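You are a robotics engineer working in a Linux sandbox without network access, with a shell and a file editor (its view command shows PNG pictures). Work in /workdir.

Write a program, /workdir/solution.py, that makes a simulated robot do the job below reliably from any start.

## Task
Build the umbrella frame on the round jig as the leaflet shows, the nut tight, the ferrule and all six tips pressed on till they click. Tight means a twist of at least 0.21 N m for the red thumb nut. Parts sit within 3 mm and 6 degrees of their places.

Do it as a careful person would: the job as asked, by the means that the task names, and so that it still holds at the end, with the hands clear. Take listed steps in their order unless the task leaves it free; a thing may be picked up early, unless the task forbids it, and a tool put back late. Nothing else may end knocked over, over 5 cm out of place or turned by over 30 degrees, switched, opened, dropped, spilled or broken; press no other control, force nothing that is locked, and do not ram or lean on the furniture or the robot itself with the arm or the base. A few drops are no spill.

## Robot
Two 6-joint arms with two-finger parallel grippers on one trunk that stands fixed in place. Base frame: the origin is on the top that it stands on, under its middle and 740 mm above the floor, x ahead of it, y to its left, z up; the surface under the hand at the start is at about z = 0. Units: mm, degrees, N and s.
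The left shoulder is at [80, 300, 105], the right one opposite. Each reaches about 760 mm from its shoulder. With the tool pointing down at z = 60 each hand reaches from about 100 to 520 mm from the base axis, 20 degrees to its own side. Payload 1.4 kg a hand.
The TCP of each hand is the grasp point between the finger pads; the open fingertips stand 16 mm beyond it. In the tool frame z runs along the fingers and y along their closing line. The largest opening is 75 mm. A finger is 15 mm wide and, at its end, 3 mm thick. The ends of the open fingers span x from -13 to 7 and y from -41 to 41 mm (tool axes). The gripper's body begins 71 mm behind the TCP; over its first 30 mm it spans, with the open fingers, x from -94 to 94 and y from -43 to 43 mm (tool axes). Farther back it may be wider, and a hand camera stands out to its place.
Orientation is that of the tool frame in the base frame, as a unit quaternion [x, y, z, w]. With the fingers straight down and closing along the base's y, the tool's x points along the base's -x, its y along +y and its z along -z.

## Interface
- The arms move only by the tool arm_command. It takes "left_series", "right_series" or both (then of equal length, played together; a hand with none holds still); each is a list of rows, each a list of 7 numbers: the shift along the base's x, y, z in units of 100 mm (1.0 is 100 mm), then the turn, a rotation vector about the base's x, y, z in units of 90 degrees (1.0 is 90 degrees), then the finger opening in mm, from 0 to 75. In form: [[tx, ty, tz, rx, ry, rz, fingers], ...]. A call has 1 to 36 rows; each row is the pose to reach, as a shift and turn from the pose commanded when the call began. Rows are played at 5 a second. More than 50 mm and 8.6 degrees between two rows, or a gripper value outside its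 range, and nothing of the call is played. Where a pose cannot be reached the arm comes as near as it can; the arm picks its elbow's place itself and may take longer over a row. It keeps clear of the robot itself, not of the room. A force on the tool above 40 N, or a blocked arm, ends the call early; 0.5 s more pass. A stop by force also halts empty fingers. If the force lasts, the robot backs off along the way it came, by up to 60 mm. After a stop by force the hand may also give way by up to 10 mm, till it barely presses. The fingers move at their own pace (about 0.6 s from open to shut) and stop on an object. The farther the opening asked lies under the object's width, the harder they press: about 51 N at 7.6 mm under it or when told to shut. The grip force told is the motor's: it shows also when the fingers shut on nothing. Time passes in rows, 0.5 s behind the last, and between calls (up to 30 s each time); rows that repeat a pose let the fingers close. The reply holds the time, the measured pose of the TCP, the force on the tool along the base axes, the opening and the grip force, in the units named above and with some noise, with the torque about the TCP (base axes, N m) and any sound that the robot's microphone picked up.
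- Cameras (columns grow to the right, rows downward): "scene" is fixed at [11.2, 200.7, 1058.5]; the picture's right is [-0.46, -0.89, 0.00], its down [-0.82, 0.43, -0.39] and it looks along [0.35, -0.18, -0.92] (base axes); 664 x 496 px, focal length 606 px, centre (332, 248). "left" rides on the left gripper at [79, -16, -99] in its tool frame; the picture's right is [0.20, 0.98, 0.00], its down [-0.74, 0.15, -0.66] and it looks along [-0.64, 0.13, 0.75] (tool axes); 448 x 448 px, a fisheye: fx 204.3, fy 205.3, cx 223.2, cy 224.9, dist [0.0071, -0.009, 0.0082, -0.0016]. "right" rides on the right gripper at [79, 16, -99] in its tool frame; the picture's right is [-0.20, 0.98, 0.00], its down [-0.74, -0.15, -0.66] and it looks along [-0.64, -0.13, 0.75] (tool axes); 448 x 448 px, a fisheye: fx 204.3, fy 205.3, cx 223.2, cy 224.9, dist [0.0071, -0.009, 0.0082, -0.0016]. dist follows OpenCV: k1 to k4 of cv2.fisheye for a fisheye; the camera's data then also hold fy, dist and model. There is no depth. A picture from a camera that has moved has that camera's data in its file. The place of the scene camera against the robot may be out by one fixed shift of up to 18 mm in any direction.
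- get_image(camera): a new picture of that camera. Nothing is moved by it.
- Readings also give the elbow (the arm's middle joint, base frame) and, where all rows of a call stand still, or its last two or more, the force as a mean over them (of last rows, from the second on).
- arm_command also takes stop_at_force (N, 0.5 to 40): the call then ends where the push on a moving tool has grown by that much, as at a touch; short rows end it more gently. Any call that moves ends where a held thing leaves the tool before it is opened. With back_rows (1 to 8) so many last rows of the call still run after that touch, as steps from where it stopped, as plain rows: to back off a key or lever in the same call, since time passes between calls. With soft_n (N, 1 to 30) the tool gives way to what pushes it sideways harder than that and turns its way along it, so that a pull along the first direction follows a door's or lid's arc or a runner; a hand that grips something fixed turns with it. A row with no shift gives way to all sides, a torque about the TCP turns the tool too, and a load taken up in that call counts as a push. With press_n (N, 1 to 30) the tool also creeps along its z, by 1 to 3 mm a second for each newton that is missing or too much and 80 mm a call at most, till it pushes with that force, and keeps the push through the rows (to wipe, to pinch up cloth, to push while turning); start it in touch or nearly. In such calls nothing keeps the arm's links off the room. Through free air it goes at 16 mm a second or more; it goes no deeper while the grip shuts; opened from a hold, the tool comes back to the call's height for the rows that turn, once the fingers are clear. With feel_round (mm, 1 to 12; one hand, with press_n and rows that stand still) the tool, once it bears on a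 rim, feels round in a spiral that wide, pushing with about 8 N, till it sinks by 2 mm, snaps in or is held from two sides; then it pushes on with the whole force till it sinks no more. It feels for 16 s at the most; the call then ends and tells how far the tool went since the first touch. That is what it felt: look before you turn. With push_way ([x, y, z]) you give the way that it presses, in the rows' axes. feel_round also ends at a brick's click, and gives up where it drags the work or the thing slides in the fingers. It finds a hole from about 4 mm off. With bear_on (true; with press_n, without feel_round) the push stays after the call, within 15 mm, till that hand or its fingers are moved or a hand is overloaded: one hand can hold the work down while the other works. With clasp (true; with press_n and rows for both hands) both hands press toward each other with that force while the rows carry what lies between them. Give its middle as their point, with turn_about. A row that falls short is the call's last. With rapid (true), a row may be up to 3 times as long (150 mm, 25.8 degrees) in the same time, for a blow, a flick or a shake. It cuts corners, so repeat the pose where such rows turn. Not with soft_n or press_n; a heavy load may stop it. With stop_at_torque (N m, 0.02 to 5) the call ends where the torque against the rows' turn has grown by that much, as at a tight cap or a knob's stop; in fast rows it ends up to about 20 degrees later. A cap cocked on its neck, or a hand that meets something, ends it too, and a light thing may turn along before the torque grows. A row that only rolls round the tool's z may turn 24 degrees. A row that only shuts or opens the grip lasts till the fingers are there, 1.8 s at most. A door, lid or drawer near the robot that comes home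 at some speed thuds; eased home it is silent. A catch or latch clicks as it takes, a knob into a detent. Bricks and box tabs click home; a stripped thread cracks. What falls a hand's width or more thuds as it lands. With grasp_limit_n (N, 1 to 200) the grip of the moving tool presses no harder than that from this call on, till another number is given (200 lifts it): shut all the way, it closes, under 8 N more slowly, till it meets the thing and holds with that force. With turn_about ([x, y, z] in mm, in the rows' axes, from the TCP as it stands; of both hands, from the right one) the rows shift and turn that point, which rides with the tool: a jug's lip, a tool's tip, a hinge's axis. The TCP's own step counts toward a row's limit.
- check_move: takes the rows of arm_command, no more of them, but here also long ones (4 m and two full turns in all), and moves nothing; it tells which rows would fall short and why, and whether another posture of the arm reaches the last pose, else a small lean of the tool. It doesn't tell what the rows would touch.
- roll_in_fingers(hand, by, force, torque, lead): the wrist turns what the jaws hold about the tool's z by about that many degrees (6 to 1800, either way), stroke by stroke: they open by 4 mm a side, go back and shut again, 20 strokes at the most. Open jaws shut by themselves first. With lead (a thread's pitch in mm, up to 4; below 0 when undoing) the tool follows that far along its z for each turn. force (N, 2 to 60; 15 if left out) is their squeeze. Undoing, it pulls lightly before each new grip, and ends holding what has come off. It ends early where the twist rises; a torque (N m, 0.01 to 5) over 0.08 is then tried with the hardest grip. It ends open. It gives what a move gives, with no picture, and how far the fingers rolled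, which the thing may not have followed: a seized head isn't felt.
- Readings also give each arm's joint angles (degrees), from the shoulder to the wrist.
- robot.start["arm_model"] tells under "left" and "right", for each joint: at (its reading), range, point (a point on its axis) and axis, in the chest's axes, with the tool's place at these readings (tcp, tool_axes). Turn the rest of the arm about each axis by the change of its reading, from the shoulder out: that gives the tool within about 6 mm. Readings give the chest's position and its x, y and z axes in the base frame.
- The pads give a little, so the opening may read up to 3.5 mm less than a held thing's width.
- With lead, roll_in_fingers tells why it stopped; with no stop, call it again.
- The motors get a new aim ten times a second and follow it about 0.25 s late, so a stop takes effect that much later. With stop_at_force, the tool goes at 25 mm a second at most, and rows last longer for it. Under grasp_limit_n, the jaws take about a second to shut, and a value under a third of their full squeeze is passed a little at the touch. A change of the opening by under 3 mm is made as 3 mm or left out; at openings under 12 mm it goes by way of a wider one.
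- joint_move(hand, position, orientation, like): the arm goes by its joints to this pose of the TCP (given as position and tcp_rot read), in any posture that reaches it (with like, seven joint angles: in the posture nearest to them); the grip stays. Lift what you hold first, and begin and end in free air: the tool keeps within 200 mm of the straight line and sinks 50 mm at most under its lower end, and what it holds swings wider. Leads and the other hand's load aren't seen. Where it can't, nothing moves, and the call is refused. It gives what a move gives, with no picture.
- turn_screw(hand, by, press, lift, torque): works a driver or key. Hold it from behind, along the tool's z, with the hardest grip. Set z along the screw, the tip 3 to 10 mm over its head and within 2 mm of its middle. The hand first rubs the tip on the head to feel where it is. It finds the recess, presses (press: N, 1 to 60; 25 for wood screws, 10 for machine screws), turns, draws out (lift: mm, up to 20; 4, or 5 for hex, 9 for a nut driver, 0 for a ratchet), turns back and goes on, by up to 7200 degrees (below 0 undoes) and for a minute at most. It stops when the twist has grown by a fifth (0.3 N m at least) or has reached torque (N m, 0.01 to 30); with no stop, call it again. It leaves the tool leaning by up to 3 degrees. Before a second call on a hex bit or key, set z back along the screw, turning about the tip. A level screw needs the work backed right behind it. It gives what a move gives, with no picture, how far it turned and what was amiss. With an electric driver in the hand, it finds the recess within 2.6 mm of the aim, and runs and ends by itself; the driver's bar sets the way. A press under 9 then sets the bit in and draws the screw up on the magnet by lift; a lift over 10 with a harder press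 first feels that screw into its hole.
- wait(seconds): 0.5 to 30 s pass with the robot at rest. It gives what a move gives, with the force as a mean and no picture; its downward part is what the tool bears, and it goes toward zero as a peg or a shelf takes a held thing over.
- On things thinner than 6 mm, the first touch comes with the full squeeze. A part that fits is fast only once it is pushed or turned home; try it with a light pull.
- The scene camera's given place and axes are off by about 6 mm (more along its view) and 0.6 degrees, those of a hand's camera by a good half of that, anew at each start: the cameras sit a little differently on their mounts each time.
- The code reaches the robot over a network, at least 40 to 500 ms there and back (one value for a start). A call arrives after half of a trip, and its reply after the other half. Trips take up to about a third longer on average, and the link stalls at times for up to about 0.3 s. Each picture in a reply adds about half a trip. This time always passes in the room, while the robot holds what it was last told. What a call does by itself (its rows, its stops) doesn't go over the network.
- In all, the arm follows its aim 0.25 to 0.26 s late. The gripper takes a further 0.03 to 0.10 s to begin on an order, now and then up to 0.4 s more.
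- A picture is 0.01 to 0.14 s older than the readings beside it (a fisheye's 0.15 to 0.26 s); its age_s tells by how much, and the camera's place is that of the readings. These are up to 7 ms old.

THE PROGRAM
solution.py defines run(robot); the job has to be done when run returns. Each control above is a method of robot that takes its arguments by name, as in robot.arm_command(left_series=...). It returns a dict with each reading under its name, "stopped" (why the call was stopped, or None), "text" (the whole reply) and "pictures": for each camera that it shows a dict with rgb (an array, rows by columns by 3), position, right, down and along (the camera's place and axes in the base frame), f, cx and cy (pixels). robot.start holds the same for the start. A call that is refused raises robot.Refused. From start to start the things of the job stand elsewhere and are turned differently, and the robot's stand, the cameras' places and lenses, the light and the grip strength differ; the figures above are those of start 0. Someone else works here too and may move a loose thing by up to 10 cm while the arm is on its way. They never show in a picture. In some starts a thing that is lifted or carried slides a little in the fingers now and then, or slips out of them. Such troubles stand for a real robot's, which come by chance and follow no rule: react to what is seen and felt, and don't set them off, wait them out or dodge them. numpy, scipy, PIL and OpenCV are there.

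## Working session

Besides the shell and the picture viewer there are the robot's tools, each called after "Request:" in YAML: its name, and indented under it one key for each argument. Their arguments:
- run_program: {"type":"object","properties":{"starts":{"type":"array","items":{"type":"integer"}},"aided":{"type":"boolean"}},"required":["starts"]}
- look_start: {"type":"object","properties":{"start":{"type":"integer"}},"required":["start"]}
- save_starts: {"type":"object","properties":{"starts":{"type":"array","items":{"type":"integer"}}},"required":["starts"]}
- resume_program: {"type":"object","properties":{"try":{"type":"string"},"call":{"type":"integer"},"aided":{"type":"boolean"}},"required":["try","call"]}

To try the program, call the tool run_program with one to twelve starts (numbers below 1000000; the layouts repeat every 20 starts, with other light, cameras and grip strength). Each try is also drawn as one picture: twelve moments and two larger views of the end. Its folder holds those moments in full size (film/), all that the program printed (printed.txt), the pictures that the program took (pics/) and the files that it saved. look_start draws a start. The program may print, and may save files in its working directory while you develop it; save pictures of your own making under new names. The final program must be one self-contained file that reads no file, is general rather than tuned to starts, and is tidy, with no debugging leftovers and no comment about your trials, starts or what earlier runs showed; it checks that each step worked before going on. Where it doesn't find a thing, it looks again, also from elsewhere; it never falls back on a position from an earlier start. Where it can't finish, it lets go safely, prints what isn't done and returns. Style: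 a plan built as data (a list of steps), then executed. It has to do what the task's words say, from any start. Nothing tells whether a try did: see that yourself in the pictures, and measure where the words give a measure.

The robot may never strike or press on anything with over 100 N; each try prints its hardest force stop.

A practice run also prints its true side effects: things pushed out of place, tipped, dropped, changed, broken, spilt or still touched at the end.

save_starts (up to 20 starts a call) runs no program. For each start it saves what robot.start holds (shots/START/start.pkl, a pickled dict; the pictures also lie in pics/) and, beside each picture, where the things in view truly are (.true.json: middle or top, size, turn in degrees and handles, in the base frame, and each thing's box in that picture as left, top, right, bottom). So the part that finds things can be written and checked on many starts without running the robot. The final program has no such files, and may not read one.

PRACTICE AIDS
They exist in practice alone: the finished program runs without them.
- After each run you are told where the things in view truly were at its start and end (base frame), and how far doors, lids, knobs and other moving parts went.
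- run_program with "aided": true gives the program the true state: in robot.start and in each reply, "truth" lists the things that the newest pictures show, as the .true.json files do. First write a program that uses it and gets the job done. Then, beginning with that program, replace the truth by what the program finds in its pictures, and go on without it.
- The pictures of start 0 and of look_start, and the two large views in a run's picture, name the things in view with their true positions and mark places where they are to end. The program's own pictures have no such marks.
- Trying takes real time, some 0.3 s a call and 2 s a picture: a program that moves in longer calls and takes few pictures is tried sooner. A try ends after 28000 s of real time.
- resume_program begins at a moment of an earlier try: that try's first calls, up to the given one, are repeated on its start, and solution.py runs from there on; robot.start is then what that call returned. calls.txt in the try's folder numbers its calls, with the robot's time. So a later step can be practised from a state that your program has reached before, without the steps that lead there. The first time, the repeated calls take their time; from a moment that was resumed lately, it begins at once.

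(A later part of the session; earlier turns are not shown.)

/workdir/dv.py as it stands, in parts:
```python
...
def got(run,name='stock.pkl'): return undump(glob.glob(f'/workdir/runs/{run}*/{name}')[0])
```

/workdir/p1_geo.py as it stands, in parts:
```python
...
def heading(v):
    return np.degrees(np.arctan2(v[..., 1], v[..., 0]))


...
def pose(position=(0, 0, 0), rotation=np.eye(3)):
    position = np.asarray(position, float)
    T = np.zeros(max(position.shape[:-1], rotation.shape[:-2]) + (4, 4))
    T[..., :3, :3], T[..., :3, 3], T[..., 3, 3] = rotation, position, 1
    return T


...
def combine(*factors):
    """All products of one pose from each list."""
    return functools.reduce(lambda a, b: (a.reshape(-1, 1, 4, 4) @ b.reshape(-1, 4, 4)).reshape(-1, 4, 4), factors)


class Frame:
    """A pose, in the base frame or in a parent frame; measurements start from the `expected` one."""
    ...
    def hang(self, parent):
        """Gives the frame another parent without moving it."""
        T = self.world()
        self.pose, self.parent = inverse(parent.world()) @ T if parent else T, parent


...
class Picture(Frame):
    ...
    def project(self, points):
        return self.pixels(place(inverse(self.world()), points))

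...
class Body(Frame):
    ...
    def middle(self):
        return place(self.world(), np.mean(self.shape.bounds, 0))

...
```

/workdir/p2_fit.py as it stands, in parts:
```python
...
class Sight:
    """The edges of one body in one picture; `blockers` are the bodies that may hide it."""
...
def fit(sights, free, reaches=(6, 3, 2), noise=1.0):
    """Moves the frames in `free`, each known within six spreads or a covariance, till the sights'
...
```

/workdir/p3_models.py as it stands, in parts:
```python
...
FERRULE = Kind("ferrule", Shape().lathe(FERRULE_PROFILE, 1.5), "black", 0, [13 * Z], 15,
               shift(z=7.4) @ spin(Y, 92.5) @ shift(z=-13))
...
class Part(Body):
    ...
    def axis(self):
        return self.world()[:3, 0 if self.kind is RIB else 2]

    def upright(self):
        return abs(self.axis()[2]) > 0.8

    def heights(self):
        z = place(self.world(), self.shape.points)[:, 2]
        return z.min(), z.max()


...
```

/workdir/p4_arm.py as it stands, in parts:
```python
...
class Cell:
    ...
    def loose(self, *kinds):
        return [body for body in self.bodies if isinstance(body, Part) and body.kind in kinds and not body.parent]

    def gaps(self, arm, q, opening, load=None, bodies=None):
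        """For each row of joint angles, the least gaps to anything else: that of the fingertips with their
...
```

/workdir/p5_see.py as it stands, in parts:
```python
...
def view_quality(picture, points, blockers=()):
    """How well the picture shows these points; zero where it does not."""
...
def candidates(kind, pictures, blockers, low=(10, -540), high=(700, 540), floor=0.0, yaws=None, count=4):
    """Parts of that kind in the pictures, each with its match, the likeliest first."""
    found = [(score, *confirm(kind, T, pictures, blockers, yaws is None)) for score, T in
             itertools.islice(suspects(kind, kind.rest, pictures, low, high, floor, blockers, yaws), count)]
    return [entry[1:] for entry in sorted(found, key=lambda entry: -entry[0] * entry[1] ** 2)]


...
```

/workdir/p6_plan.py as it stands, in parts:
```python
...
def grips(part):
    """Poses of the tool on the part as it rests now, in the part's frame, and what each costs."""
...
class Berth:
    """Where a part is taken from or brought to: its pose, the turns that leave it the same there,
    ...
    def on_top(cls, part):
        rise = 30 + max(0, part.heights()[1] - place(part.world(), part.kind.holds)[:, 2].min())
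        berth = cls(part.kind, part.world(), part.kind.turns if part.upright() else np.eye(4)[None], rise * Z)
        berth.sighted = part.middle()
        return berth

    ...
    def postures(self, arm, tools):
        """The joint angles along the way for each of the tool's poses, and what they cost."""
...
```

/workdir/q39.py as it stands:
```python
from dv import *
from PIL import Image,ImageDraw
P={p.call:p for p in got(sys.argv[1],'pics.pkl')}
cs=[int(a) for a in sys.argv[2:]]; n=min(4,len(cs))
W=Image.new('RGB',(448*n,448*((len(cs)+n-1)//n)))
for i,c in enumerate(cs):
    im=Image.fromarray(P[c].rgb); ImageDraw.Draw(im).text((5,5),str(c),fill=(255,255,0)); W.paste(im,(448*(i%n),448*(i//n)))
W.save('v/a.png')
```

View /workdir/runs/061_start159/film.png

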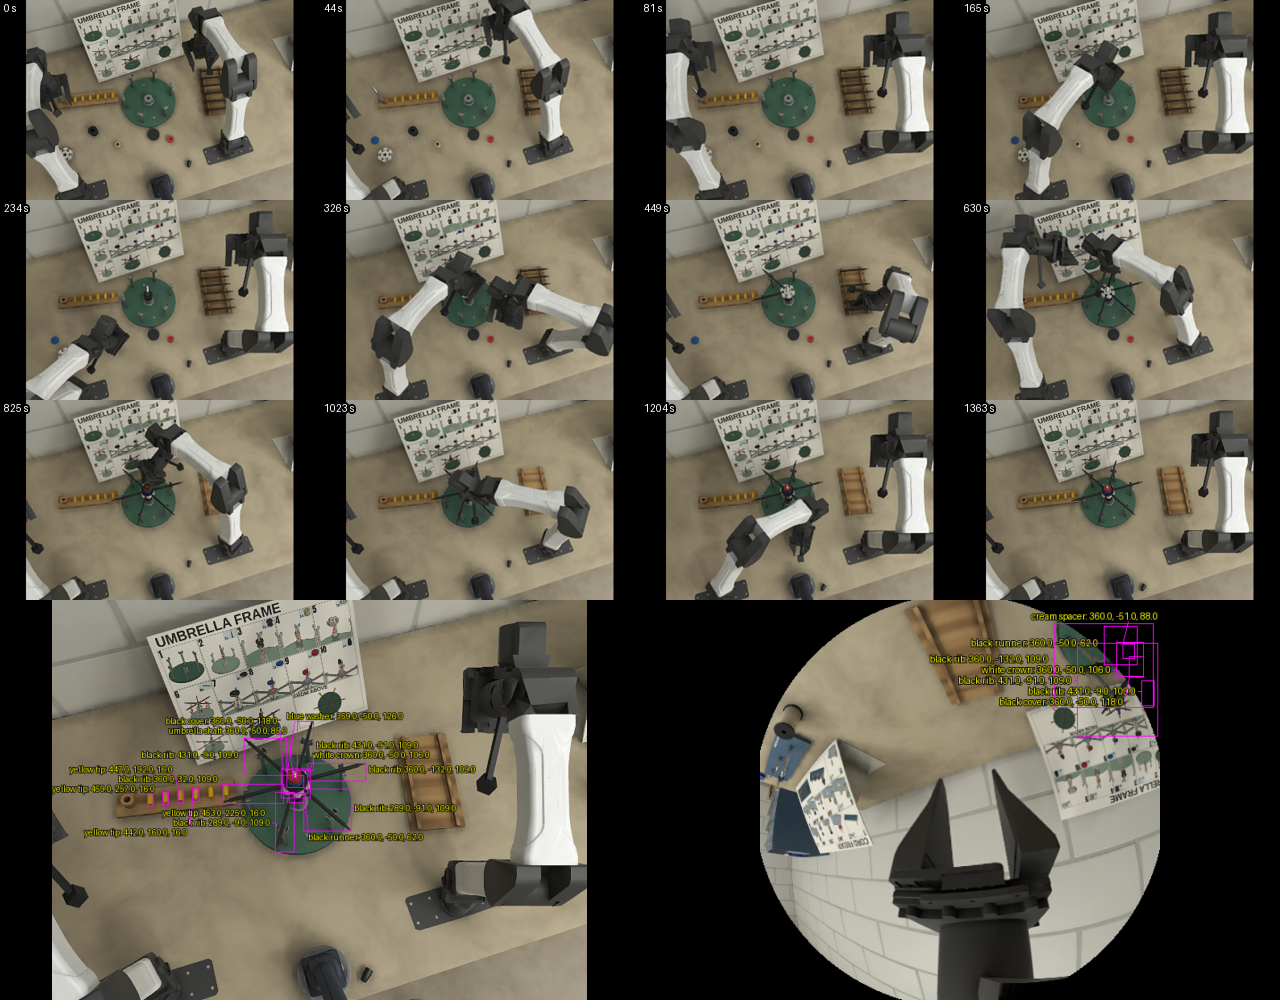

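```bash
cd /workdir && cat p6_plan.py; cat dv.py; sed -n 300,473p p5_see.py
```

```text
from p5_see import *


# ---------------------------------------------------------------- choosing grips

PAD = grid((-6, 2), (6.1, 16.1), 0.5).reshape(-1, 3)[:, [0, 2, 1]]
SPARE_OPENING, SPARE_HEIGHT = 12.0, 1.5
REGRIP_COST, ROUGH_COST, BLIND_COST, SHUN_COST = 5.0, 6.0, 4.0, 8.0


def pinch(tilt, depth):
    """The tool's pose about a point that it grips, tilted, with its fingers reaching `depth` below that point."""
    T = spin(Y, 180 - tilt)
    level = place(T, np.concatenate(finger_edges(0, 1)))[:, 2].min() + depth
    pad = place(T, PAD)
    return shift(-pad[np.argsort(abs(pad[:, 2] - level))[:20], 0].mean(), 0, -level) @ T


def grips(part):
    """Poses of the tool on the part as it rests now, in the part's frame, and what each costs."""
    T, poses, costs = part.world(), [], []
    T = pose(T[:3, 3]) @ spin(Z, heading(T[:, 0])) if part.upright() else T
    yaws = [heading(T[:, 0]) + 90] if part.upright() else heading(part.axis()) + np.array([0, 180])
    for rank, point in enumerate(place(T, part.kind.holds)):
        for yaw, tilt in itertools.product(yaws, np.arange(-42, 73, 6)):
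            depth = min(point[2] - part.heights()[0] - part.kind.rails - SPARE_HEIGHT, 7)
            poses.append(inverse(T) @ pose(point) @ spin(Z, yaw) @ pinch(tilt, depth))
            costs.append((tilt / 35) ** 2 + 0.3 * rank)
    return np.array(poses), np.array(costs)


class Berth:
    """Where a part is taken from or brought to: its pose, the turns that leave it the same there,
    the straight way that leads out, and the force that it takes to go in."""

    def __init__(self, kind, pose, turns, way, force=0.0):
        self.kind, self.pose, self.turns, self.way, self.force = kind, pose, turns, way, force
        self.width, self.rough, self.sighted = kind.width, False, None

    @classmethod
    def on_top(cls, part):
        rise = 30 + max(0, part.heights()[1] - place(part.world(), part.kind.holds)[:, 2].min())
        berth = cls(part.kind, part.world(), part.kind.turns if part.upright() else np.eye(4)[None], rise * Z)
        berth.sighted = part.middle()
        return berth

    @classmethod
    def last_resorts(cls, part):
        """Berths for taking a short lying part with the hand askew or leaning sideways, so that the part turns in the grip."""
        T, leans = part.world(), np.array([0] if part.kind.rails else [-16, -8, 0, 8, 16])
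        axes = pose(place(T, part.kind.holds[0])) @ spin(Z, heading(part.axis()))
        manners = [(combine(spin(Z, [-20, -10, 0, 10, 20]), shift(z=0.16 * abs(leans)) @ spin(X, leans)), part.kind.width),
                   (spin(Z, np.arange(-90, 90, 10)), length(np.ptp(part.shape.points, axis=0)[1:]))]
        for turns, width in manners[:2 if part.heights()[0] < 5 else 1] if part.radius < 25 and not part.upright() else ():
            berth = cls.on_top(part)
            berth.turns, berth.width, berth.rough = inverse(T) @ axes @ turns @ inverse(axes) @ T, width, True
            yield berth

    def postures(self, arm, tools):
        """The joint angles along the way for each of the tool's poses, and what they cost."""
        shares = np.linspace(3 / length(self.way), 1, 2 + int(length(self.way) / 18))
        q = arm.backward(pose(shares[:, None] * self.way)[:, None] @ tools)
        room = arm.slack(q).min(0)
        cost = (np.maximum(22 - room, 0) / 10) ** 2 + (length(tools[:, :3, 3] - arm.shoulder) / 500) ** 2
        cost += (q[0, :, 5] / 110) ** 2 + ((q[0, :, 4] - 90) / 70) ** 2
        cost += SHUN_COST * sum(np.exp(-(length(q - bad).min(0) / 30) ** 2) for bad in arm.shunned)
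        fine = (room > 4) & (abs(np.diff(q, axis=0)).max((0, 2)) < 30)
        if self.force and fine.any():
            reserve = arm.strength(q[0, fine], self.pose[:3, 3], -unit(self.way)) / self.force
            cost[fine] += np.where(reserve > 1.15, (np.maximum(1.8 - reserve, 0) / 0.25) ** 2, np.inf)
        return q, np.where(fine, cost, np.inf)

    def crowding(self, cell, arm, q, bodies):
        """What it costs that the open hand comes near to things in these postures, or that they block its view."""
        gaps = cell.gaps(arm, q.reshape(-1, 6), self.width + SPARE_OPENING, bodies=[*bodies, Part(self.kind, self.pose)])
        fingers, rest = gaps.reshape(2, len(q), -1).min(1)
        cost = np.where((fingers > 2) & (rest > 5), (np.maximum(14 - rest, 0) / 6) ** 2, np.inf)
        if self.sighted is not None:
            eyes = (arm.forward(q[-1]) @ arm.mount)[:, :3, 3]
            near = [body for body in bodies if length(body.middle() - self.sighted) < body.radius + 120]
            cost += BLIND_COST * np.any([body.hides(self.sighted, eyes, 3) for body in near], 0)
        return cost

    def costs(self, cell, arm, holds, bodies):
        """For each hold, the cost of the best turn and that turn. It is infinite where none is clear and in reach."""
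        q, cost = self.postures(arm, combine(self.pose, self.turns, holds))
        pending = np.isfinite(cost)
        while True:
            turn = cost.reshape(len(self.turns), -1).argmin(0)
            best = turn * len(holds) + np.arange(len(holds))
            index = best[pending[best]]
            if not len(index):
                return cost[best], self.turns[turn]
            cost[index] += self.crowding(cell, arm, q[:, index], bodies)
            pending[index] = False


def offers(cell, berth, holds, bodies, among=None):
    """The costs and turns at a berth, by arm and hold; `among` tells which of these are worth trying."""
    costs, turns = np.full((2, len(holds)), np.inf), np.zeros((2, len(holds), 4, 4))
    for i, arm in enumerate(cell.arms):
        index = np.arange(len(holds)) if among is None else np.flatnonzero(among[i])
        if len(index):
            costs[i, index], turns[i, index] = berth.costs(cell, arm, holds[index], bodies)
    return costs, turns


def best_tool(cell, berth, holds, bodies):
    """The arm and the pose of its tool that best serve at a berth."""
    costs, turns = offers(cell, berth, holds, bodies)
    i = np.unravel_index(costs.argmin(), costs.shape)
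    if np.isinf(costs[i]):
        raise Setback(f"no hand gets at the {berth.kind.name}")
    return cell.arms[i[0]], berth.pose @ turns[i] @ holds[i[1]]


def take_cost(cell, part, later):
    """What the best plain grip on a resting part costs once the later things are there, too."""
    holds, costs = grips(part)
    bodies = [body for body in [*cell.bodies, *later] if body is not part]
    return (offers(cell, Berth.on_top(part), holds, bodies)[0] + costs).min()


def free_places(cell, part, bodies):
    """Poses in which the part could rest on the table as it does now, the handier ones first."""
    random = np.random.default_rng(0)
    x, y, yaws = random.uniform((110, -480, 0), (480, 480, 360), (4000, 3)).T
    order = np.argsort(np.hypot(x - 260, y / 2) + random.uniform(0, 120, len(x)))
    poses = (shift(x, y) @ spin(Z, yaws) @ shift(*-part.middle()[:2], -part.heights()[0]) @ part.world())[order]
    for body in cell.stand, *bodies:
        points = place(inverse(body.world()) @ poses, part.kind.balls[::2, :3]).reshape(-1, 3)
        poses = poses[body.shape.distance(points, np.zeros(len(points)), 25).reshape(len(poses), -1).min(1, initial=25) > 20]
    return poses[length(poses[:, :2, 3] - cell.jig.pose[:2, 3]) > 150]


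Carry = collections.namedtuple("Carry", "cost part arm hold source take_turn berth put_turn")


class Errand:
    """The ways to take a resting part and bring it to a berth. `later` are the things that will
    have been mounted by the time that it goes there."""

    def __init__(self, cell, part, source, berth, later):
        self.cell, self.part, self.source, self.berth = cell, part, source, berth
        self.holds, self.hold_costs = grips(part)
        bodies = [body for body in cell.bodies if body is not part]
        self.bodies = [*bodies, *later]
        self.take, self.take_turns = offers(cell, self.source, self.holds, bodies)
        self.put, self.put_turns = offers(cell, berth, self.holds, self.bodies)
        self.take += self.hold_costs + source.rough * ROUGH_COST
        self.least_staged = self.take.min() + REGRIP_COST + (self.hold_costs + self.put).min() + 3

    def carry(self, goal, costs, turns, further):
        i = np.unravel_index((self.take + costs).argmin(), costs.shape)
        return Carry(self.take[i] + costs[i] + further, self.part, self.cell.arms[i[0]], self.holds[i[1]],
                     self.source, self.take_turns[i], goal, turns[i])

    def direct(self):
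        return self.carry(self.berth, self.put, self.put_turns, np.inf if self.source.rough else 0)

    def staged(self):
        """Carries to places on the table from where another grip or hand brings the part to the berth."""
        for T in free_places(self.cell, self.part, self.bodies)[:300]:
            stage = Berth.on_top(Part(self.part.kind, T))
            stage.width = self.source.width
            costs, turns = offers(self.cell, stage, self.holds, self.bodies, np.isfinite(self.take) | np.isfinite(self.put))
            carry = self.carry(stage, costs, turns, REGRIP_COST + (costs + self.hold_costs + self.put).min())
            if np.isfinite(carry.cost):
                yield carry


def plan_carry(cell, parts, berth, direct=True, stages=True, later=()):
    """The best way to bring one of the parts to the berth; or, if it needs a new grip, to a place on the table."""
    errands = [Errand(cell, part, source, berth, later) for part in parts
               for source in [Berth.on_top(part), *(Berth.last_resorts(part) if stages else ())]]
    if not errands:
        raise Setback(f"no loose {berth.kind.name} is known")
    best = min((errand.direct() for errand in errands), key=lambda carry: carry.cost)
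    best = best if direct else best._replace(cost=np.inf)
    for errand in sorted(errands, key=lambda errand: errand.least_staged)[:3] if stages else ():
        if errand.least_staged < best.cost:
            best = min([best, *itertools.islice(errand.staged(), 20)], key=lambda carry: carry.cost)
    return best
"""loads all modules and the dev tail into one namespace"""
import os,re,sys,glob
os.environ['OMP_NUM_THREADS']='1'
from dev import save,crop,draw,rms,truth,plot,Fake
for _f in sorted(glob.glob('/workdir/p[0-9]_*.py'))+['/workdir/tdev.py']:
    exec(compile(re.sub(r'(?m)^from p\d\w* import \*$','',open(_f).read()),_f,'exec'),globals())
cv2.setNumThreads(1)
def got(run,name='stock.pkl'): return undump(glob.glob(f'/workdir/runs/{run}*/{name}')[0])

def rise(arm):
    """Lifts the hand straight off the things around it, tilting it as far as the arm needs."""
    start = arm.aim()
    for tilt in range(10, 50, 2):
        top = shift(z=200 - start[2, 3]) @ start @ spin(Y, -tilt)
        if arm.slack(arm.backward(top)) > 8:
            return arm.glide(top, mm=20)
    raise Setback(f"the {arm.name} arm cannot rise")


def park(arm):
    """Takes the arm out of the way; the other one goes first if it bars the way."""
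    if abs(arm.goal - PARKED).max() > 3:
        try:
            arm.travel(PARKED)
        except Setback:
            arm.cell.other(arm).travel(PARKED)
            arm.travel(PARKED)


def look_at(cell, arm, target, distance, **how):
    """A picture of the target, or None if the arm has no view of it."""
    q = next(clear_ones(cell, arm, viewpoints(arm, np.asarray(target, float), distance, **how)), None)
    if q is not None:
        arm.travel(q)
        cell.pictures.append(arm.picture())
        return cell.pictures[-1]


JIG_VIEWS = [(0, 55, 0, 330), (-60, 55, 0, 290), (-25, 45, 20, 300), (25, 70, -20, 290), (65, 55, 0, 290), (0, 40, 0, 300)]
TABLE_VIEWS = [(130, 100), (250, 380), (480, 380), (560, 230), (300, 170)]


def survey(cell):
    unknown = Shape().solid(corners((-20, 800), (-800, 800), (0, 45))).solid(corners((180, 520), (-280, 200), (0, 125)))
    unknown.solid(corners((320, 520), (170, 520), (0, 155)))
    unknown.solid(np.r_[corners((460, 800), (-400, 300), (0,)), corners((590, 800), (-400, 300), (320,))])
    unknown = Body(unknown, np.eye(4))
    for arm in cell.arms:
        if arm.aim()[2, 3] < 180:
            rise(arm)
    cell.unseen = [unknown]
    for arm in cell.arms:
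        park(arm)
    jig, samples = Body(jig_shape(), shift(350, -40)), {}
    for arm in cell.right, cell.left:
        for turn, elevation, lean, distance in JIG_VIEWS:
            picture = look_at(cell, arm, jig.pose[:3, 3] + 30 * Z, distance, elevation=elevation, turn=turn, lean=lean)
            if picture:
                yaws = heading(jig.pose[:, 0]) + np.array([-4, 0, 4]) if samples else np.arange(0, 60, 5)
                match, seen = find_jig(picture, jig.shape, yaws)
                if not samples:
                    jig.pose = shift(*seen.pose[:2, 3]) @ spin(Z, heading(seen.pose[:, 0]))
                if match > 0.8:
                    samples[picture] = inverse(picture.world()) @ seen.pose
                    calibrate(cell, jig, samples)
        arm.seen_mount = find_mount(arm, [picture for picture in cell.pictures if picture.arm is arm])
        calibrate(cell, jig, samples)
        for x, y in TABLE_VIEWS:
            look_at(cell, arm, (x, -arm.side * y, 0), 280)
        park(arm)
    return jig, samples


def refine_calibration(cell, jig, samples):
    for picture in cell.pictures:
        seen = Body(jig.shape, jig.pose)
        sight = Sight(picture, seen, [picture.parent])
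        if sight.select({}) > 300 and picture.inside(picture.project(jig.pose[:3, 3]), 70):
            fit([sight], {seen: pose_spread(5, 1)}, (6, 4, 2, 2))
            if sight.match > 0.8:
                samples[picture] = inverse(picture.world()) @ seen.pose
    return calibrate(cell, jig, samples)


# ---------------------------------------------------------------- taking stock

SURE = 0.78
SEARCH_SPOTS = [(x, s * y, 0) for y in (130, 400) for x in (200, 400, 580) for s in (1, -1)]


def look(cell, target, distance, **how):
    """A picture of the target, as a list, by the arm that has the better view of it."""
    target = np.asarray(target, float)
    for arm in sorted(cell.arms, key=lambda arm: abs(length(arm.shoulder - target) - 330)):
        park(cell.other(arm))
        picture = look_at(cell, arm, target, distance, **how)
        if picture:
            return [picture]
    return []


def search(cell, kind, pictures, spots=SEARCH_SPOTS, sure=SURE, **where):
    """Adds a thing of that kind to the known bodies. If the pictures do not show one, the arms look at the spots."""
    for spot in [None, *spots]:
        pictures = pictures if spot is None else look(cell, spot, 270)
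        for match, part in candidates(kind, pictures, cell.bodies, **where)[:2]:
            if 0.45 < match < sure:
                closer = look(cell, part.middle(), 140 + part.radius)
                match, part = confirm(kind, part.pose, closer, cell.bodies, "yaws" not in where)
            if match >= sure:
                cell.bodies.append(part)
                return part
    raise Setback(f"the {kind.name} was not found")


STOCK = {SHAFT: 1, RIB: 6, TIP: 6, WASHER: 1, NUT: 1, CROWN: 1, SPACER: 1, COVER: 1, RUNNER: 1, FERRULE: 1}


def missing(cell, kind):
    things = [*cell.bodies, *(arm.load for arm in cell.arms)]
    return STOCK.get(kind, 1) - sum(isinstance(thing, Part) and thing.kind is kind for thing in things)


def over(rack, point):
    low, high = rack.shape.bounds
    point = place(inverse(rack.pose), point)
    return ((point > low) & (point < high))[:2].all()


def search_rack(cell, rack, kind, pictures, floor, turn):
    """Adds the missing parts that lie on a rack to the known bodies: those that lie as usual, and then any others."""
    box, yaw = place(rack.pose, rack.shape.points)[:, :2], heading(rack.pose[:, 0]) + turn
    usual, closer = (yaw - 4, yaw + 9), []
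    for along, yaws in (None, usual), (0, usual), (-70, usual), (70, usual), (None, None):
        if missing(cell, kind):
            views = closer or pictures if along is None else look(cell, rack.middle() + along * rack.pose[:3, 0], 200)
            closer = closer if along is None else closer + views
            found = candidates(kind, views, cell.bodies, box.min(0), box.max(0), floor, yaws, 7)
            found = [part for match, part in found if match > (0.5 if yaws else SURE) and over(rack, part.middle())]
            cell.bodies += found[:missing(cell, kind)]


def take_stock(cell, pictures, spots=()):
    """Finds the racks and the parts whose places are not known, looking first at the spots if need be."""
    spots = [*spots, *SEARCH_SPOTS]
    for kind, yaws in (RIB_RACK, (-90, 90)), (TIP_RACK, (-180, 0)):
        if missing(cell, kind):
            rack = search(cell, kind, pictures, spots, sure=0.65, yaws=yaws, count=2)
            rack.pose = place_rack(rack, [rack.pose], pictures, cell.bodies)
    rib_rack, tip_rack = *cell.loose(RIB_RACK), *cell.loose(TIP_RACK)
    if missing(cell, SHAFT):
        cell.bodies.append(find_shaft(tip_rack, pictures, cell.bodies))
    search_rack(cell, rib_rack, RIB, pictures, 16, -90)
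    search_rack(cell, tip_rack, TIP, pictures, 10, 90)
    for kind in STOCK:
        for _ in range(missing(cell, kind)):
            search(cell, kind, pictures, spots)


def follow_rack(cell, rack, pictures):
    """Measures a rack anew, as it may have been pushed, and forgets what lay on it."""
    middle, yaw = rack.middle()[:2], heading(rack.pose[:, 0])
    for part in cell.loose(rack.kind, *STOCK):
        if over(rack, part.middle()):
            cell.bodies.remove(part)
    found = candidates(rack.kind, pictures, cell.bodies, middle - 110, middle + 110, yaws=(yaw - 40, yaw + 40), count=2)
    rack.pose = place_rack(rack, [rack.pose, *(moved.pose for _, moved in found)], pictures, cell.bodies)
    cell.bodies.append(rack)


def look_again(cell, spot):
    """Looks over the table around a spot, forgets what is no longer in its place and finds it again."""
    pictures = [picture for turn in (-40, 40) for picture in look(cell, spot, 260, turn=turn)]
    for rack in cell.loose(RIB_RACK, TIP_RACK):
        if over(rack, spot):
            pictures += look(cell, rack.middle(), 250)
            follow_rack(cell, rack, pictures)
    for part in cell.loose(*STOCK):
        others = [body for body in cell.bodies if body is not part]
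        if length(part.middle() - spot) < 60 + part.radius and confirm(part.kind, part.pose, pictures, others, False)[0] < 0.6:
            cell.bodies.remove(part)
    take_stock(cell, pictures, [spot + (x, y, 0) for x, y in ((-70, 0), (0, 70), (0, -70), (70, 0))])
```

```bash
cd /workdir && cat > q55.py <<'E'
from dv import *
d=got('061_start159','fail631.pkl'); cell=d['cell']
f=cell.loose(FERRULE)[0]; print(f.pose.round(2), f.middle(), f.upright(), f.heights(), FERRULE.holds, FERRULE.width)
d0=got('061_start159','nuttight.pkl'); print(d0['cell'].loose(FERRULE)[0].middle())
holds,costs=grips(f); bodies=[b for b in cell.bodies if b is not f]
berth=Berth.on_top(f); print(berth.way,len(berth.turns))
for arm in cell.arms:
    arm.shunned=[]
    tools=combine(berth.pose,berth.turns,holds)
    q,cost=berth.postures(arm,tools); ok=np.isfinite(cost); print(arm.name,ok.sum(),len(ok))
    if ok.any():
        qq=q[:,ok]
        for label,st,rs in (('all',cell.stand,cell.reserve),):
            g=cell.gaps(arm,qq.reshape(-1,6),berth.width+12,bodies=[*bodies,Part(f.kind,f.pose)]).reshape(2,len(q),-1).min(1)
            i=np.argsort(-g[1])[:8]
            for k in i: print(g[:,k].round(1),qq[0,k].round(),tools[ok][k][:3,2].round(2),tools[ok][k][:3,0].round(2))
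E
python3 q55.py; rm -f v/a.png; python3 q39.py 061_start159 624 626 628 630 2>&1 | tail -1; sed -n 615,633p runs/061_start159/calls.txt | cut -c1-120; grep -n "def hand_shape" -B25 -A45 p3_models.py
```

```text
[[  0.04   0.05  -1.   616.05]
 [  0.    -1.    -0.05 170.09]
 [ -1.     0.    -0.04   7.83]
 [  0.     0.     0.     1.  ]] [602.28 169.47   7.23] False (np.float64(0.11370781253295004), np.float64(15.454849385190942)) [array([ 0.,  0., 13.])] 15
[  57.09 -129.5     7.39]
[ 0.    0.   38.19] 1
left 8 40
[-11.7 -21.8] [ 18.  34. 105. -18. 108.  11.] [ 0.87  0.04 -0.5 ] [-0.5  -0.02 -0.87]
[-11.9 -22.2] [ 18.  35.  99.  -6. 106.  12.] [ 0.81  0.04 -0.59] [-0.59 -0.03 -0.81]
[-12.  -23.4] [ 17.  37.  91.   6. 104.  13.] [ 0.74  0.03 -0.67] [-0.67 -0.03 -0.74]
[-12.2 -24.5] [ 16.  40.  82.  18. 102.  14.] [ 0.67  0.03 -0.74] [-0.74 -0.03 -0.67]
[-12.4 -33.6] [ 16.  45.  71.  30. 101.  15.] [ 0.59  0.03 -0.81] [-0.81 -0.04 -0.59]
[-11.6 -34. ] [ 19.  35. 111. -30. 109.   9.] [ 0.91  0.04 -0.41] [-0.41 -0.02 -0.91]
[-12.6 -34.1] [15. 51. 59. 42. 99. 15.] [ 0.5   0.02 -0.87] [-0.87 -0.04 -0.5 ]
[-11.3 -48.3] [ 19.  36. 116. -42. 111.   7.] [ 0.95  0.04 -0.31] [-0.31 -0.01 -0.95]
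right 0 40
KeyError: 624
615 1330.0 s get_image
616 1332.8 s arm_command
617 1334.7 s arm_command
618 1334.9 s get_image
619 1337.6 s arm_command
620 1339.5 s arm_command
621 1339.7 s get_image
622 1343.7 s arm_command
623 1343.9 s get_image
624 1349.1 s arm_command
625 1349.3 s get_image
626 1352.3 s arm_command
627 1352.5 s get_image
628 1356.1 s arm_command
629 1356.3 s get_image
630 1359.4 s arm_command
631 1359.6 s get_image
632 1363.3 s arm_command
107-
108-    def upright(self):
109-        return abs(self.axis()[2]) > 0.8
110-
111-    def heights(self):
112-        z = place(self.world(), self.shape.points)[:, 2]
113-        return z.min(), z.max()
114-
115-
116-# ---------------------------------------------------------------- the hand, in the tool frame
117-
118-FINGER_THICKNESS = np.array([(16, 2.6), (15, 2.8), (8, 4.15), (0, 5.5), (-8, 7.2), (-20, 10.8), (-35, 17.5),
119-                             (-50, 23.8), (-71, 24)])
120-FINGER_BACK = np.array([(16, -6, 0), (14, -7, 0.1), (7, -13.6, 0.2), (0, -19.5, 0.2), (-8, -27, 0.8),
121-                        (-18, -35.8, 1.4), (-30, -46.5, 2.1), (-55, -88, 3), (-71, -92, 3)])
122-
123-
124-def finger_edges(opening, s):
125-    """A finger's outer front, back and inner front edges."""
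126-    return (np.array([(6, s * (opening / 2 + y), z) for z, y in FINGER_THICKNESS]),
127-            np.array([(x, s * (opening / 2 + y), z) for z, x, y in FINGER_BACK]),
128-            np.array([(6, s * opening / 2, z) for z, _ in FINGER_THICKNESS]))
129-
130-
131-@functools.lru_cache(None)
132:def hand_shape(opening):
133-    hand = Shape().solid(corners((-94, 7), (-50, 50), (-85, -69)))
134-    for s, part in itertools.product((1, -1), (slice(0, 4), slice(3, 6), slice(5, 7), slice(6, 9))):
135-        hand.solid(np.concatenate([edge[part] for edge in finger_edges(opening, s)]))
136-    return hand
137-
138-
139-def finger_outlines(opening):
140-    outlines = Shape()
141-    for s in (1, -1):
142-        front, back, inner = finger_edges(opening, s)
143-        for a, b in zip(front[1:7], front[2:8]):
144-            outlines.line(a, b, X, s * Y, 5)
145-        for a, b in zip(back[1:6], back[2:7]):
146-            outlines.line(a, b, -s * Y, -X, 4)
147-        outlines.line(inner[0], front[0], X, Z, 2)
148-    return outlines
149-
150-
151-@functools.lru_cache(None)
152-def hand_balls(side, opening):
153-    """Balls (x, y, z, radius) that fill the hand."""
154-    balls = [(-44, 0, z, 33) for z in (-105, -135, -165)]
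155-    balls += [(x, y, -80, 13) for x in np.linspace(-85, -3, 6) for y in np.linspace(-34, 34, 5)]
156-    balls += [(80, 16 * side, -102, 19), (52, 11 * side, -118, 13), (26, 6 * side, -124, 13), (0, 0, -128, 13)]
157-    for z, count in (14.6, 4), (10.5, 4), (5.5, 4), (0, 4), (-7, 4), (-15, 4), (-24, 4), (-35, 4), (-48, 4), (-62, 5):
158-        r = np.interp(-z, -FINGER_THICKNESS[:, 0], FINGER_THICKNESS[:, 1]) / 2
159-        back = np.interp(-z, -FINGER_BACK[:, 0], FINGER_BACK[:, 1])
160-        balls += [(x, s * (opening / 2 + r), z, r) for x in np.linspace(back + r, 6 - r, count) for s in (1, -1)]
161-    return np.array(balls, float)
```

```bash
cd /workdir && sed -n 513,540p runs/061_start159/calls.txt | cut -c1-60 | tr '\n' '|'; rm -f v/a.png; python3 q39.py 061_start159 515 517 519 521 523 525 625 627 2>&1 | tail -1; sed -n 1,128p p5_see.py
```

```text
513 1091.7 s arm_command|514 1097.2 s arm_command|515 1097.4 s get_image|516 1103.0 s arm_command|517 1103.2 s get_image|518 1107.9 s arm_command|519 1108.1 s get_image|520 1113.7 s arm_command|521 1118.2 s arm_command|522 1118.4 s get_image|523 1123.1 s arm_command|524 1127.6 s arm_command|525 1127.8 s get_image|526 1133.2 s arm_command|527 1139.1 s arm_command|528 1139.3 s get_image|529 1145.4 s arm_command|530 1149.2 s arm_command|531 1149.3 s get_image|532 1154.3 s arm_command|533 1154.5 s get_image|534 1156.8 s arm_command|535 1157.0 s get_image|536 1160.4 s arm_command|537 1160.6 s get_image|538 1164.3 s arm_command|539 1168.9 s arm_command|540 1169.1 s get_image|KeyError: 521
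from p4_arm import *


# ---------------------------------------------------------------- finding things

# Lowest and highest brightness, redness and blueness against the table (logarithms), and the softness of these bounds.
COLOURS = {"black": [(-9, -0.22, 0.03), (-0.7, 0.02, 0.35), (0.3, 0.1, 0.12)],
           "blue": [(-9, -9, 0.4), (9, -0.25, 9), (1, 0.15, 0.2)],
           "cream": [(0.4, -0.12, -0.3), (9, 0.04, -0.06), (0.8, 0.1, 0.15)],
           "green": [(-9, -9, -0.15), (9, -0.25, 0.2), (1, 0.12, 0.1)],
           "red": [(-9, 0.55, -0.3), (9, 9, 0.3), (1, 0.25, 0.2)],
           "white": [(0.25, -0.2, 0.1), (9, 0, 0.3), (0.5, 0.1, 0.1)],
           "wood": [(-1.5, 0.1, -0.45), (0.1, 0.3, -0.13), (0.2, 0.1, 0.12)],
           "yellow": [(-9, -0.1, -9), (9, 0.35, -0.7), (1, 0.15, 0.3)]}


def grid(low, high, step, height=0.0):
    x, y = np.meshgrid(*(np.arange(a, b, step) for a, b in zip(low, high)), indexing="ij")
    return np.stack([x, y, np.full_like(x, height, float)], -1)


def view_quality(picture, points, blockers=()):
    """How well the picture shows these points; zero where it does not."""
    eye = picture.world()[:3, 3]
    far = length(points - eye)
    steep = (eye[2] - points[..., 2]) / far
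    seen = picture.inside(picture.project(points), 4) & (steep > 0.3) & (far < 520)
    for body in [*picture.robot, *blockers]:
        seen[seen] = ~body.hides(eye, points[seen], 2.5)
    return seen * (steep * 200 / np.maximum(far, 150)) ** 2


def tinted(picture, colour):
    """For each pixel, how much it has that colour."""
    if picture.tints is None:
        points = grid((0, -560), (700, 560), 14)
        weights = view_quality(picture, points)
        logs = np.log(picture.rgb.astype(np.float32) + 4)
        tints = np.stack([logs.mean(2), logs[..., 0] - logs[..., 1], logs[..., 2] - logs[..., 1]], -1)
        u, v = picture.project(points[weights > 0]).astype(int).T
        picture.tints = tints - np.median(tints[v, u] if len(u) > 20 else tints.reshape(-1, 3), 0)
    low, high, soft = np.array(COLOURS[colour], np.float32)
    return np.clip(1 - np.maximum(low - picture.tints, picture.tints - high) / soft, 0, 1).prod(2)


def chart(pictures, colour, low, high, step, height, blockers):
    """A map of a colour on a level plane: the sums over the pictures of its share times weight, and of the weight."""
    points, coarse = grid(low, high, step, height), grid(np.add(low, step), np.add(high, step), 3 * step, height)
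    total, weights = np.zeros((2,) + points.shape[:2], np.float32)
    for picture in pictures:
        weight = view_quality(picture, coarse, blockers).repeat(3, 0).repeat(3, 1)[:len(points), :points.shape[1]] ** 2
        pixels = np.zeros(points.shape[:2] + (2,), np.float32)
        pixels[weight > 0] = picture.project(points[weight > 0])
        total += weight * cv2.remap(tinted(picture, colour), pixels[..., 0], pixels[..., 1], cv2.INTER_LINEAR)
        weights += weight
    return total, weights


def footprint(shape, T, bore, step):
    """Masks of a shape from above and of the ground around it."""
    half = int(length(place(T, shape.points)[:, :2]).max() / step + 9 / step) + 2
    cells = grid([-half * step] * 2, [(half + 0.5) * step] * 2, step, -50)
    gaps = np.full(cells.shape[:2], np.inf)
    for points in shape.corners:
        edges = ConvexHull(place(T, points)[:, :2]).equations
        gaps = np.minimum(gaps, (cells[..., :2] @ edges[:, :2].T + edges[:, 2]).max(2))
    hole = length(cells[..., :2]) < bore
    return ((gaps < 0) & ~hole).astype(np.float32), ((gaps > 1.5) & (gaps < 8) | hole).astype(np.float32)


def suspects(kind, rest, pictures, low, high, floor, blockers, yaws=None):
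    """Poses at which the colours suggest a thing of this kind, each with its score, the likeliest first."""
    extent = place(rest, kind.shape.points)
    size = np.ptp(extent, axis=0)
    step = 4.0 if size[:2].min() > 55 else 2.0
    height = floor + size[2] * (0.95 if kind.bore else 0.6 if step < 4 else 0.4)
    area = np.subtract(low, size[0] / 2 + 10), np.add(high, size[0] / 2 + 10)
    total, weights = chart(pictures, kind.colour, *area, step, height, blockers)
    upright = abs(rest[2, 2]) > 0.9
    if upright and not kind.fold:
        yaws = [0]
    else:
        yaws = np.arange(*(yaws or (0, 360 / kind.fold if upright else 360)), min(20, 600 / size[0]))
    scores = []
    for yaw in yaws:
        means = [cv2.filter2D(total, -1, mask, borderType=cv2.BORDER_CONSTANT)
                 / (cv2.filter2D(weights, -1, mask, borderType=cv2.BORDER_CONSTANT) + 0.004 * mask.sum())
                 for mask in footprint(kind.shape, spin(Z, yaw) @ rest, kind.bore, step)]
        scores.append(means[0] - means[1])
    best, score, places = np.argmax(scores, 0), np.max(scores, 0), grid(*area, step, floor)
    likely = (score > 0.15) & ((places[..., :2] >= low) & (places[..., :2] <= high)).all(2)
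    best, score, places = best[likely], score[likely], places[likely]
    for body in blockers:
        probes = place(inverse(body.world()), places + 3 * Z)
        score[body.shape.distance(probes, np.zeros(len(probes)), 10) < 1.5] = 0
    while score.any():
        i = score.argmax()
        yield score[i], pose(places[i]) @ spin(Z, yaws[best[i]]) @ rest
        along = abs((places - places[i]) @ spin(Z, yaws[best[i]])[:3, :2])
        score[(along < size[:2] * 0.7 + 4).all(1)] = 0


def fit_on_top(part, picture, blockers, spread=(4, 4, 0.7, 0.3, 0.3, 8)):
    """Fits a thing that rests on a level top to one picture. Returns how well it matches."""
    stance = Frame(pose(part.middle()))
    part.hang(stance)
    sight = Sight(picture, part, [*picture.robot, *blockers])
    fit([sight], {stance: spread}, (6, 4, 2, 2))
    part.hang(None)
    return sight.match


AROUND = sorted(itertools.product(range(-12, 13, 6), repeat=2), key=length)


def find_on_top(part, picture, blockers):
    """Measures a resting part from close by; where that matches poorly, starting from places around it, too."""
    known, tries = part.pose, []
    for offset in AROUND:
        part.pose = shift(*offset) @ known
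        match = fit_on_top(part, picture, blockers, (3, 3, min(part.radius / 15, 2), 0.3, 0.3, 3))
        tries.append((match - 0.005 * length(offset), part.pose))
        if match > 0.9:
            break
    match, T = max(tries, key=lambda entry: entry[0])
    part.pose = T if match > 0.5 else known
    return match > 0.5
```

View /workdir/v/a.png

```text
The path /workdir/v/a.png does not exist. Please provide a valid path.
```

```bash
cd /workdir && rm -f v/a.png; python3 q39.py 061_start159 515 517 519 522 525 528 531 625 2>&1 | tail -1; python3 - <<'E'
from dv import *
P=got('061_start159','pics.pkl'); print([p.call for p in P if p.call>512])
d=got('061_start159','fail573.pkl'); print(d['cell'].loose(FERRULE)[0].middle())
d=got('061_start159','fail623.pkl'); print(d['cell'].loose(FERRULE)[0].middle())
for b in d['cell'].bodies:
    if not isinstance(b,Part): print(b.pose[:3,3].round(), b.shape.bounds)
E
```

```text
[515, 517, 519, 522, 525, 528, 531, 533, 535, 537, 540, 542, 545, 547, 550, 553, 555, 557, 559, 562, 565, 568, 571, 573, 575, 577, 579, 581, 583, 585, 587, 589, 591, 593, 596, 598, 601, 603, 606, 609, 612, 615, 618, 621, 623, 625, 627, 629, 631]
[597.73 167.84   7.31]
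[602.28 169.47   7.23]
[363. -47.   0.] (array([-117.55, -117.55,    0.  ]), array([117.55, 117.55, 112.6 ]))
[534. -62.   0.] (array([   0., -211.,    0.]), array([175.  , 211.  , 298.45]))
```

View /workdir/v/a.png

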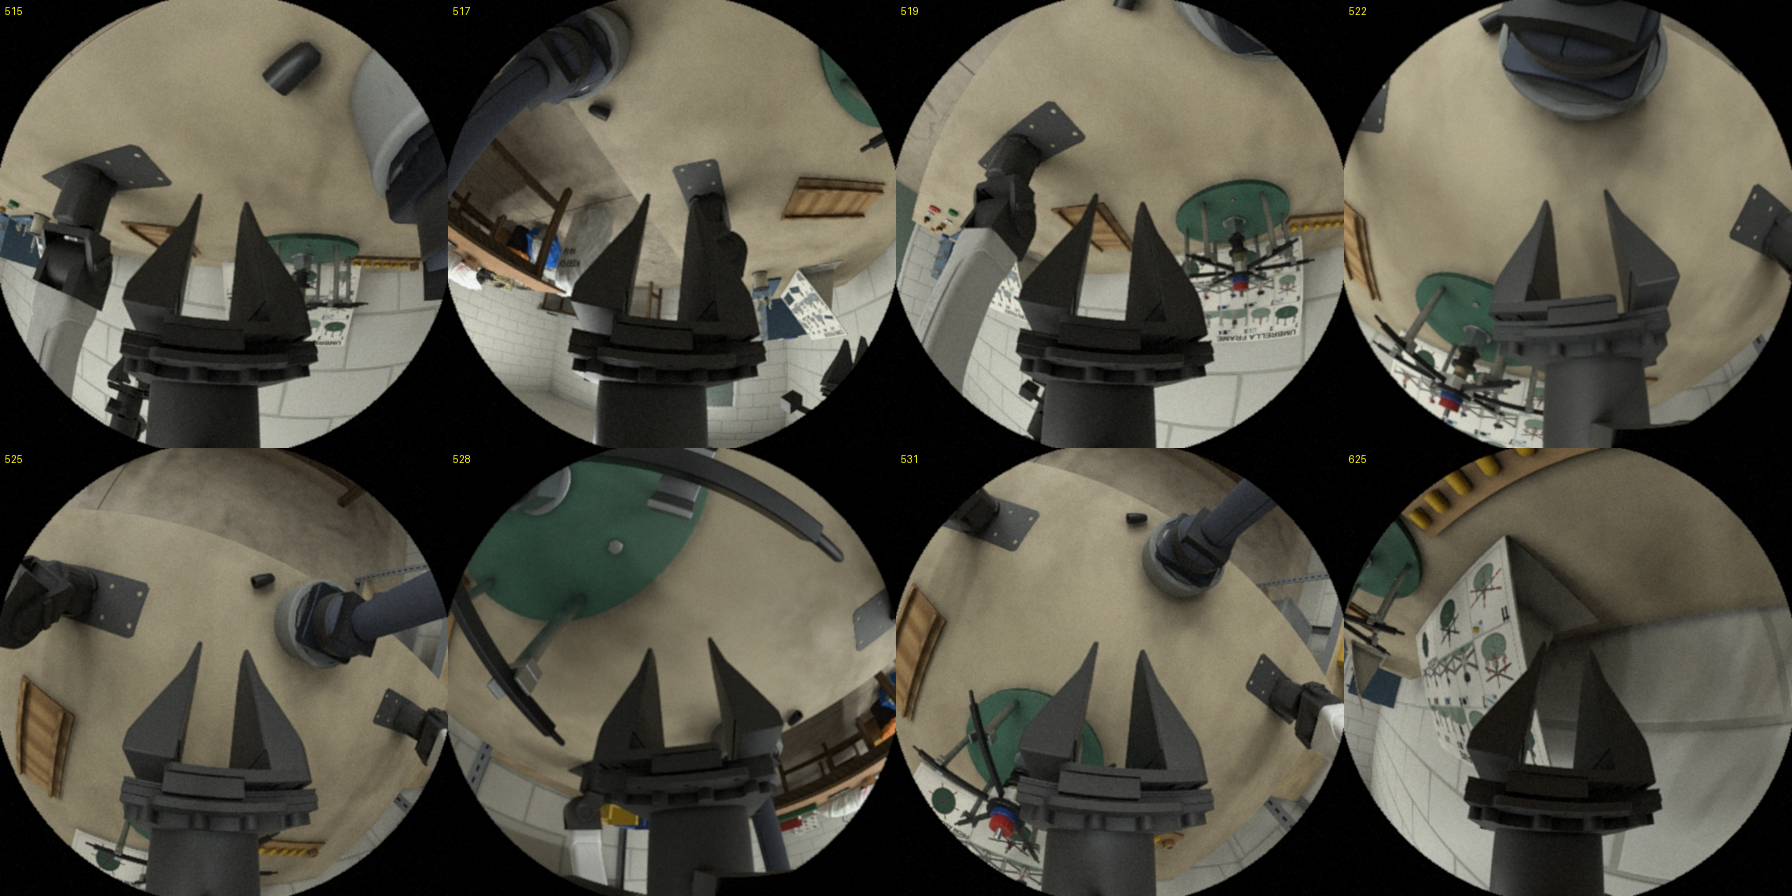

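```bash
cd /workdir && cat p2_fit.py; cat > q56.py <<'E'
from dv import *
d=got('061_start159','fail631.pkl'); cell=d['cell']
P={p.call:p for p in got('061_start159','pics.pkl')}
f=cell.loose(FERRULE)[0]; bodies=[b for b in cell.bodies if b is not f]
for c in (562,565,568,571,573,575,577,621,623,625,627,629,631):
    p=P[c]; qv=view_quality(p,f.middle()[None],bodies)[0]
    if qv>0:
        g=Part(FERRULE,f.pose); st=Frame(pose(g.middle())); g.hang(st); s=Sight(p,g,[*p.robot,*bodies]); fit([s],{st:(4,4,.7,.3,.3,8)},(6,4,2,2))
        print(c,'%.2f'%qv,len(s.points),'%.2f'%s.match,g.middle().round(),p.project(g.middle()).round())
for pics in ([515],[517,519],[522],[525],[531]):
    print(pics,[(round(m,2),b.middle().round(),round(heading(b.axis()))) for m,b in candidates(FERRULE,[P[c] for c in pics],bodies,low=(-70,-540))])
E
python3 q56.py
```

```text
from p1_geo import *


# ---------------------------------------------------------------- fitting shapes to pictures

class Sight:
    """The edges of one body in one picture; `blockers` are the bodies that may hide it."""

    STEP, GAMMA = 0.5, 1.8

    def __init__(self, picture, body, blockers=()):
        self.picture, self.body = picture, body
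        eye = picture.world()[:3, 3]
        line = body.middle() - eye
        self.blockers = []
        for blocker in blockers:
            off = blocker.middle() - eye
            share = np.clip(off @ line / (line @ line), 0, 1)
            if blocker is not body and length(off - share * line) < blocker.radius + body.radius + 5:
                self.blockers.append(blocker)
        self.frames = set(picture.chain()) ^ set(body.chain())

    def locate(self, changes):
        return inverse(self.picture.world(changes)) @ self.body.world(changes)

    def select(self, changes):
        """Picks the edge samples that should show, with their pixels and the directions across them."""
        T, picture, shape = self.locate(changes), self.picture, self.body.shape
        eye = inverse(T)[:3, 3]
        points, tangents, outward, shows = shape.samples(eye)
        index = np.flatnonzero(shows & picture.inside(picture.pixels(place(T, points))))
        index = index[~shape.hides(eye, points[index])]
        for blocker in self.blockers:
            to_blocker = inverse(blocker.world(changes)) @ self.body.world(changes)
            index = index[~blocker.shape.hides(place(to_blocker, eye), place(to_blocker, points[index]), 0.6)]
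        self.points = points[index]
        self.pixels = picture.pixels(place(T, self.points))
        run = picture.pixels(place(T, self.points + 0.1 * tangents[index])) - self.pixels
        away = picture.pixels(place(T, self.points + 0.1 * outward[index])) - self.pixels
        self.normals = unit(run[:, ::-1] * [1, -1])
        self.normals[(away * self.normals).sum(1) < 0] *= -1
        self.on_outline = outward[index].any(1)
        return len(index)

    def search(self, changes, reach):
        """Finds the three likeliest edges across each sample, within `reach` pixels."""
        if not self.select(changes):
            self.found = self.strength = np.zeros((0, 3))
            return
        steps = np.arange(-reach - 1.5, reach + 1.6, self.STEP)
        line = self.pixels[:, None] + steps[:, None] * self.normals[:, None]
        beside = self.normals[:, None, ::-1] * [1, -1]
        strips = self.picture.read(np.concatenate([line - beside, line, line + beside]), cv2.INTER_CUBIC)
        profile = np.maximum(strips.reshape(3, *line.shape[:2], 3).mean(0), 0)
        light = profile ** self.GAMMA
        slope = (light[:, 4:] + light[:, 3:-1] - light[:, 1:-3] - light[:, :-4]) / 3
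        level = profile[:, 3:-3].mean(2)
        slope = np.sqrt((slope ** 2).sum(2) + 3 * ((slope - slope.mean(2, keepdims=True)) ** 2).sum(2))
        before, here, after = slope[:, :-2], slope[:, 1:-1], slope[:, 2:]
        strength = np.where((here >= before) & (here > after), here, 0)
        strength /= self.GAMMA * (level + 3) ** (self.GAMMA - 1) * (level + 40)
        offset = steps[3:-3] + self.STEP * 0.5 * (before - after) / np.minimum(before - 2 * here + after, -1e-6)
        best = np.argsort(-strength, 1)[:, :3]
        self.found = np.take_along_axis(offset, best, 1)
        strength = np.take_along_axis(strength, best, 1)
        self.strength = np.clip((strength - 0.035) / 0.1, 0, 1) * np.sqrt(strength / (strength[:, :1] + 1e-9))

    def offsets(self, changes):
        moved = self.picture.pixels(place(self.locate(changes), self.points)) - self.pixels
        return (moved * self.normals).sum(1)

    def information(self):
        """How sharply the edges that should show pin the body down, along its own axes."""
        self.select({})
        slopes = np.array([self.offsets({self.body: pose(0.1 * axis)}) for axis in (X, Y, Z)]) / 0.1
        return slopes @ slopes.T

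    def misses(self, offsets, scale):
        """Distance of each sample from its likeliest edge, and the trust in that edge."""
        miss = offsets[:, None] - self.found
        trust = self.strength / (1 + (miss / scale) ** 2) ** 2
        best = trust.argmax(1)[:, None]
        self.miss = np.take_along_axis(miss, best, 1)[:, 0]
        self.trust = np.take_along_axis(trust, best, 1)[:, 0]
        return self.miss, self.trust

    @property
    def match(self):
        """The share of the expected edges that were found in place; the outline counts most."""
        weights = np.where(self.on_outline, 1.0, 0.3)
        return float(weights[self.trust > 0.12].sum() / max(weights.sum(), 8))


def fit(sights, free, reaches=(6, 3, 2), noise=1.0):
    """Moves the frames in `free`, each known within six spreads or a covariance, till the sights'
    edges lie on those of the pictures. Returns the frames' new covariances."""
    frames = list(free)
    blocks = [slice(6 * i, 6 * i + 6) for i in range(len(frames))]
    prior = np.zeros((6 * len(frames),) * 2)
    for frame, block in zip(frames, blocks):
        spread = np.asarray(free[frame], float)
        prior[block, block] = np.linalg.inv(spread) if spread.ndim == 2 else np.diag(np.maximum(spread, 1e-3) ** -2)
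    x = np.zeros(len(prior))
    changes = {frame: np.eye(4) for frame in frames}
    for reach in reaches:
        slopes, x0 = [], x
        for sight in sights:
            sight.search(changes, reach)
            slopes.append(np.zeros((len(sight.points), len(x))))
            for frame, block in zip(frames, blocks):
                for k in range(6) if frame in sight.frames else ():
                    changed = {**changes, frame: nudge(x[block] + 0.01 * np.eye(6)[k])}
                    slopes[-1][:, block.start + k] = sight.offsets(changed) / 0.01
        for scale in np.geomspace(reach * 0.7, max(reach * 0.25, 0.7), 5):
            hessian, gradient = prior, prior @ x
            for sight, slope in zip(sights, slopes):
                miss, trust = sight.misses(slope @ (x - x0), scale)
                weighted = slope.T * trust / max(noise, scale) ** 2
                hessian, gradient = hessian + weighted @ slope, gradient + weighted @ miss
            x = x - np.linalg.solve(hessian, gradient)
        changes = {frame: nudge(x[block]) for frame, block in zip(frames, blocks)}
    for sight in sights:
        sight.misses(sight.offsets(changes), 0.8)
    for frame in frames:
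        frame.pose = frame.pose @ changes[frame]
    covariance = np.linalg.inv(hessian)
    return {frame: covariance[block, block] for frame, block in zip(frames, blocks)}


def edge_count(sights):
    return sum(len(sight.points) for sight in sights)


def joint_match(sights):
    return np.average([sight.match for sight in sights], weights=[len(sight.points) + 1 for sight in sights])
571 0.07 69 0.84 [600. 168.   7.] [ 61. 178.]
573 1.25 66 0.22 [601. 168.   7.] [129. 138.]
575 0.31 68 0.77 [603. 165.   7.] [223. 131.]
621 0.07 69 0.80 [603. 170.   7.] [ 63. 180.]
623 1.23 66 0.27 [602. 167.   7.] [126. 139.]
625 0.32 67 0.61 [605. 165.   7.] [221. 131.]
629 0.31 67 0.64 [601. 168.   7.] [221. 124.]
[515] [(np.float64(1.0), array([-12., -84.,   7.]), 134)]
[517, 519] [(np.float64(0.96), array([-20., -82.,   8.]), 130), (0, array([ 48., -17.,   7.]), 60), (0, array([-11., -63.,   7.]), -140), (0, array([73., 18.,  7.]), 0)]
[522] [(0, array([226.,  67.,   7.]), -60), (0, array([210.,  97.,   7.]), 120), (0, array([46., 23.,  7.]), 100), (0, array([52., -3.,  7.]), -80)]
[525] [(np.float64(0.89), array([-21., -82.,   7.]), 132), (np.float64(0.74), array([240., -59.,   7.]), -81), (0, array([234., -35.,   7.]), -100), (0, array([240., -81.,   7.]), 100)]
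[531] [(np.float64(0.67), array([-19., -80.,   7.]), 155), (0, array([45., 10.,  7.]), 180), (0, array([39., 25.,  7.]), -140), (0, array([33., 40.,  7.]), -20)]
```

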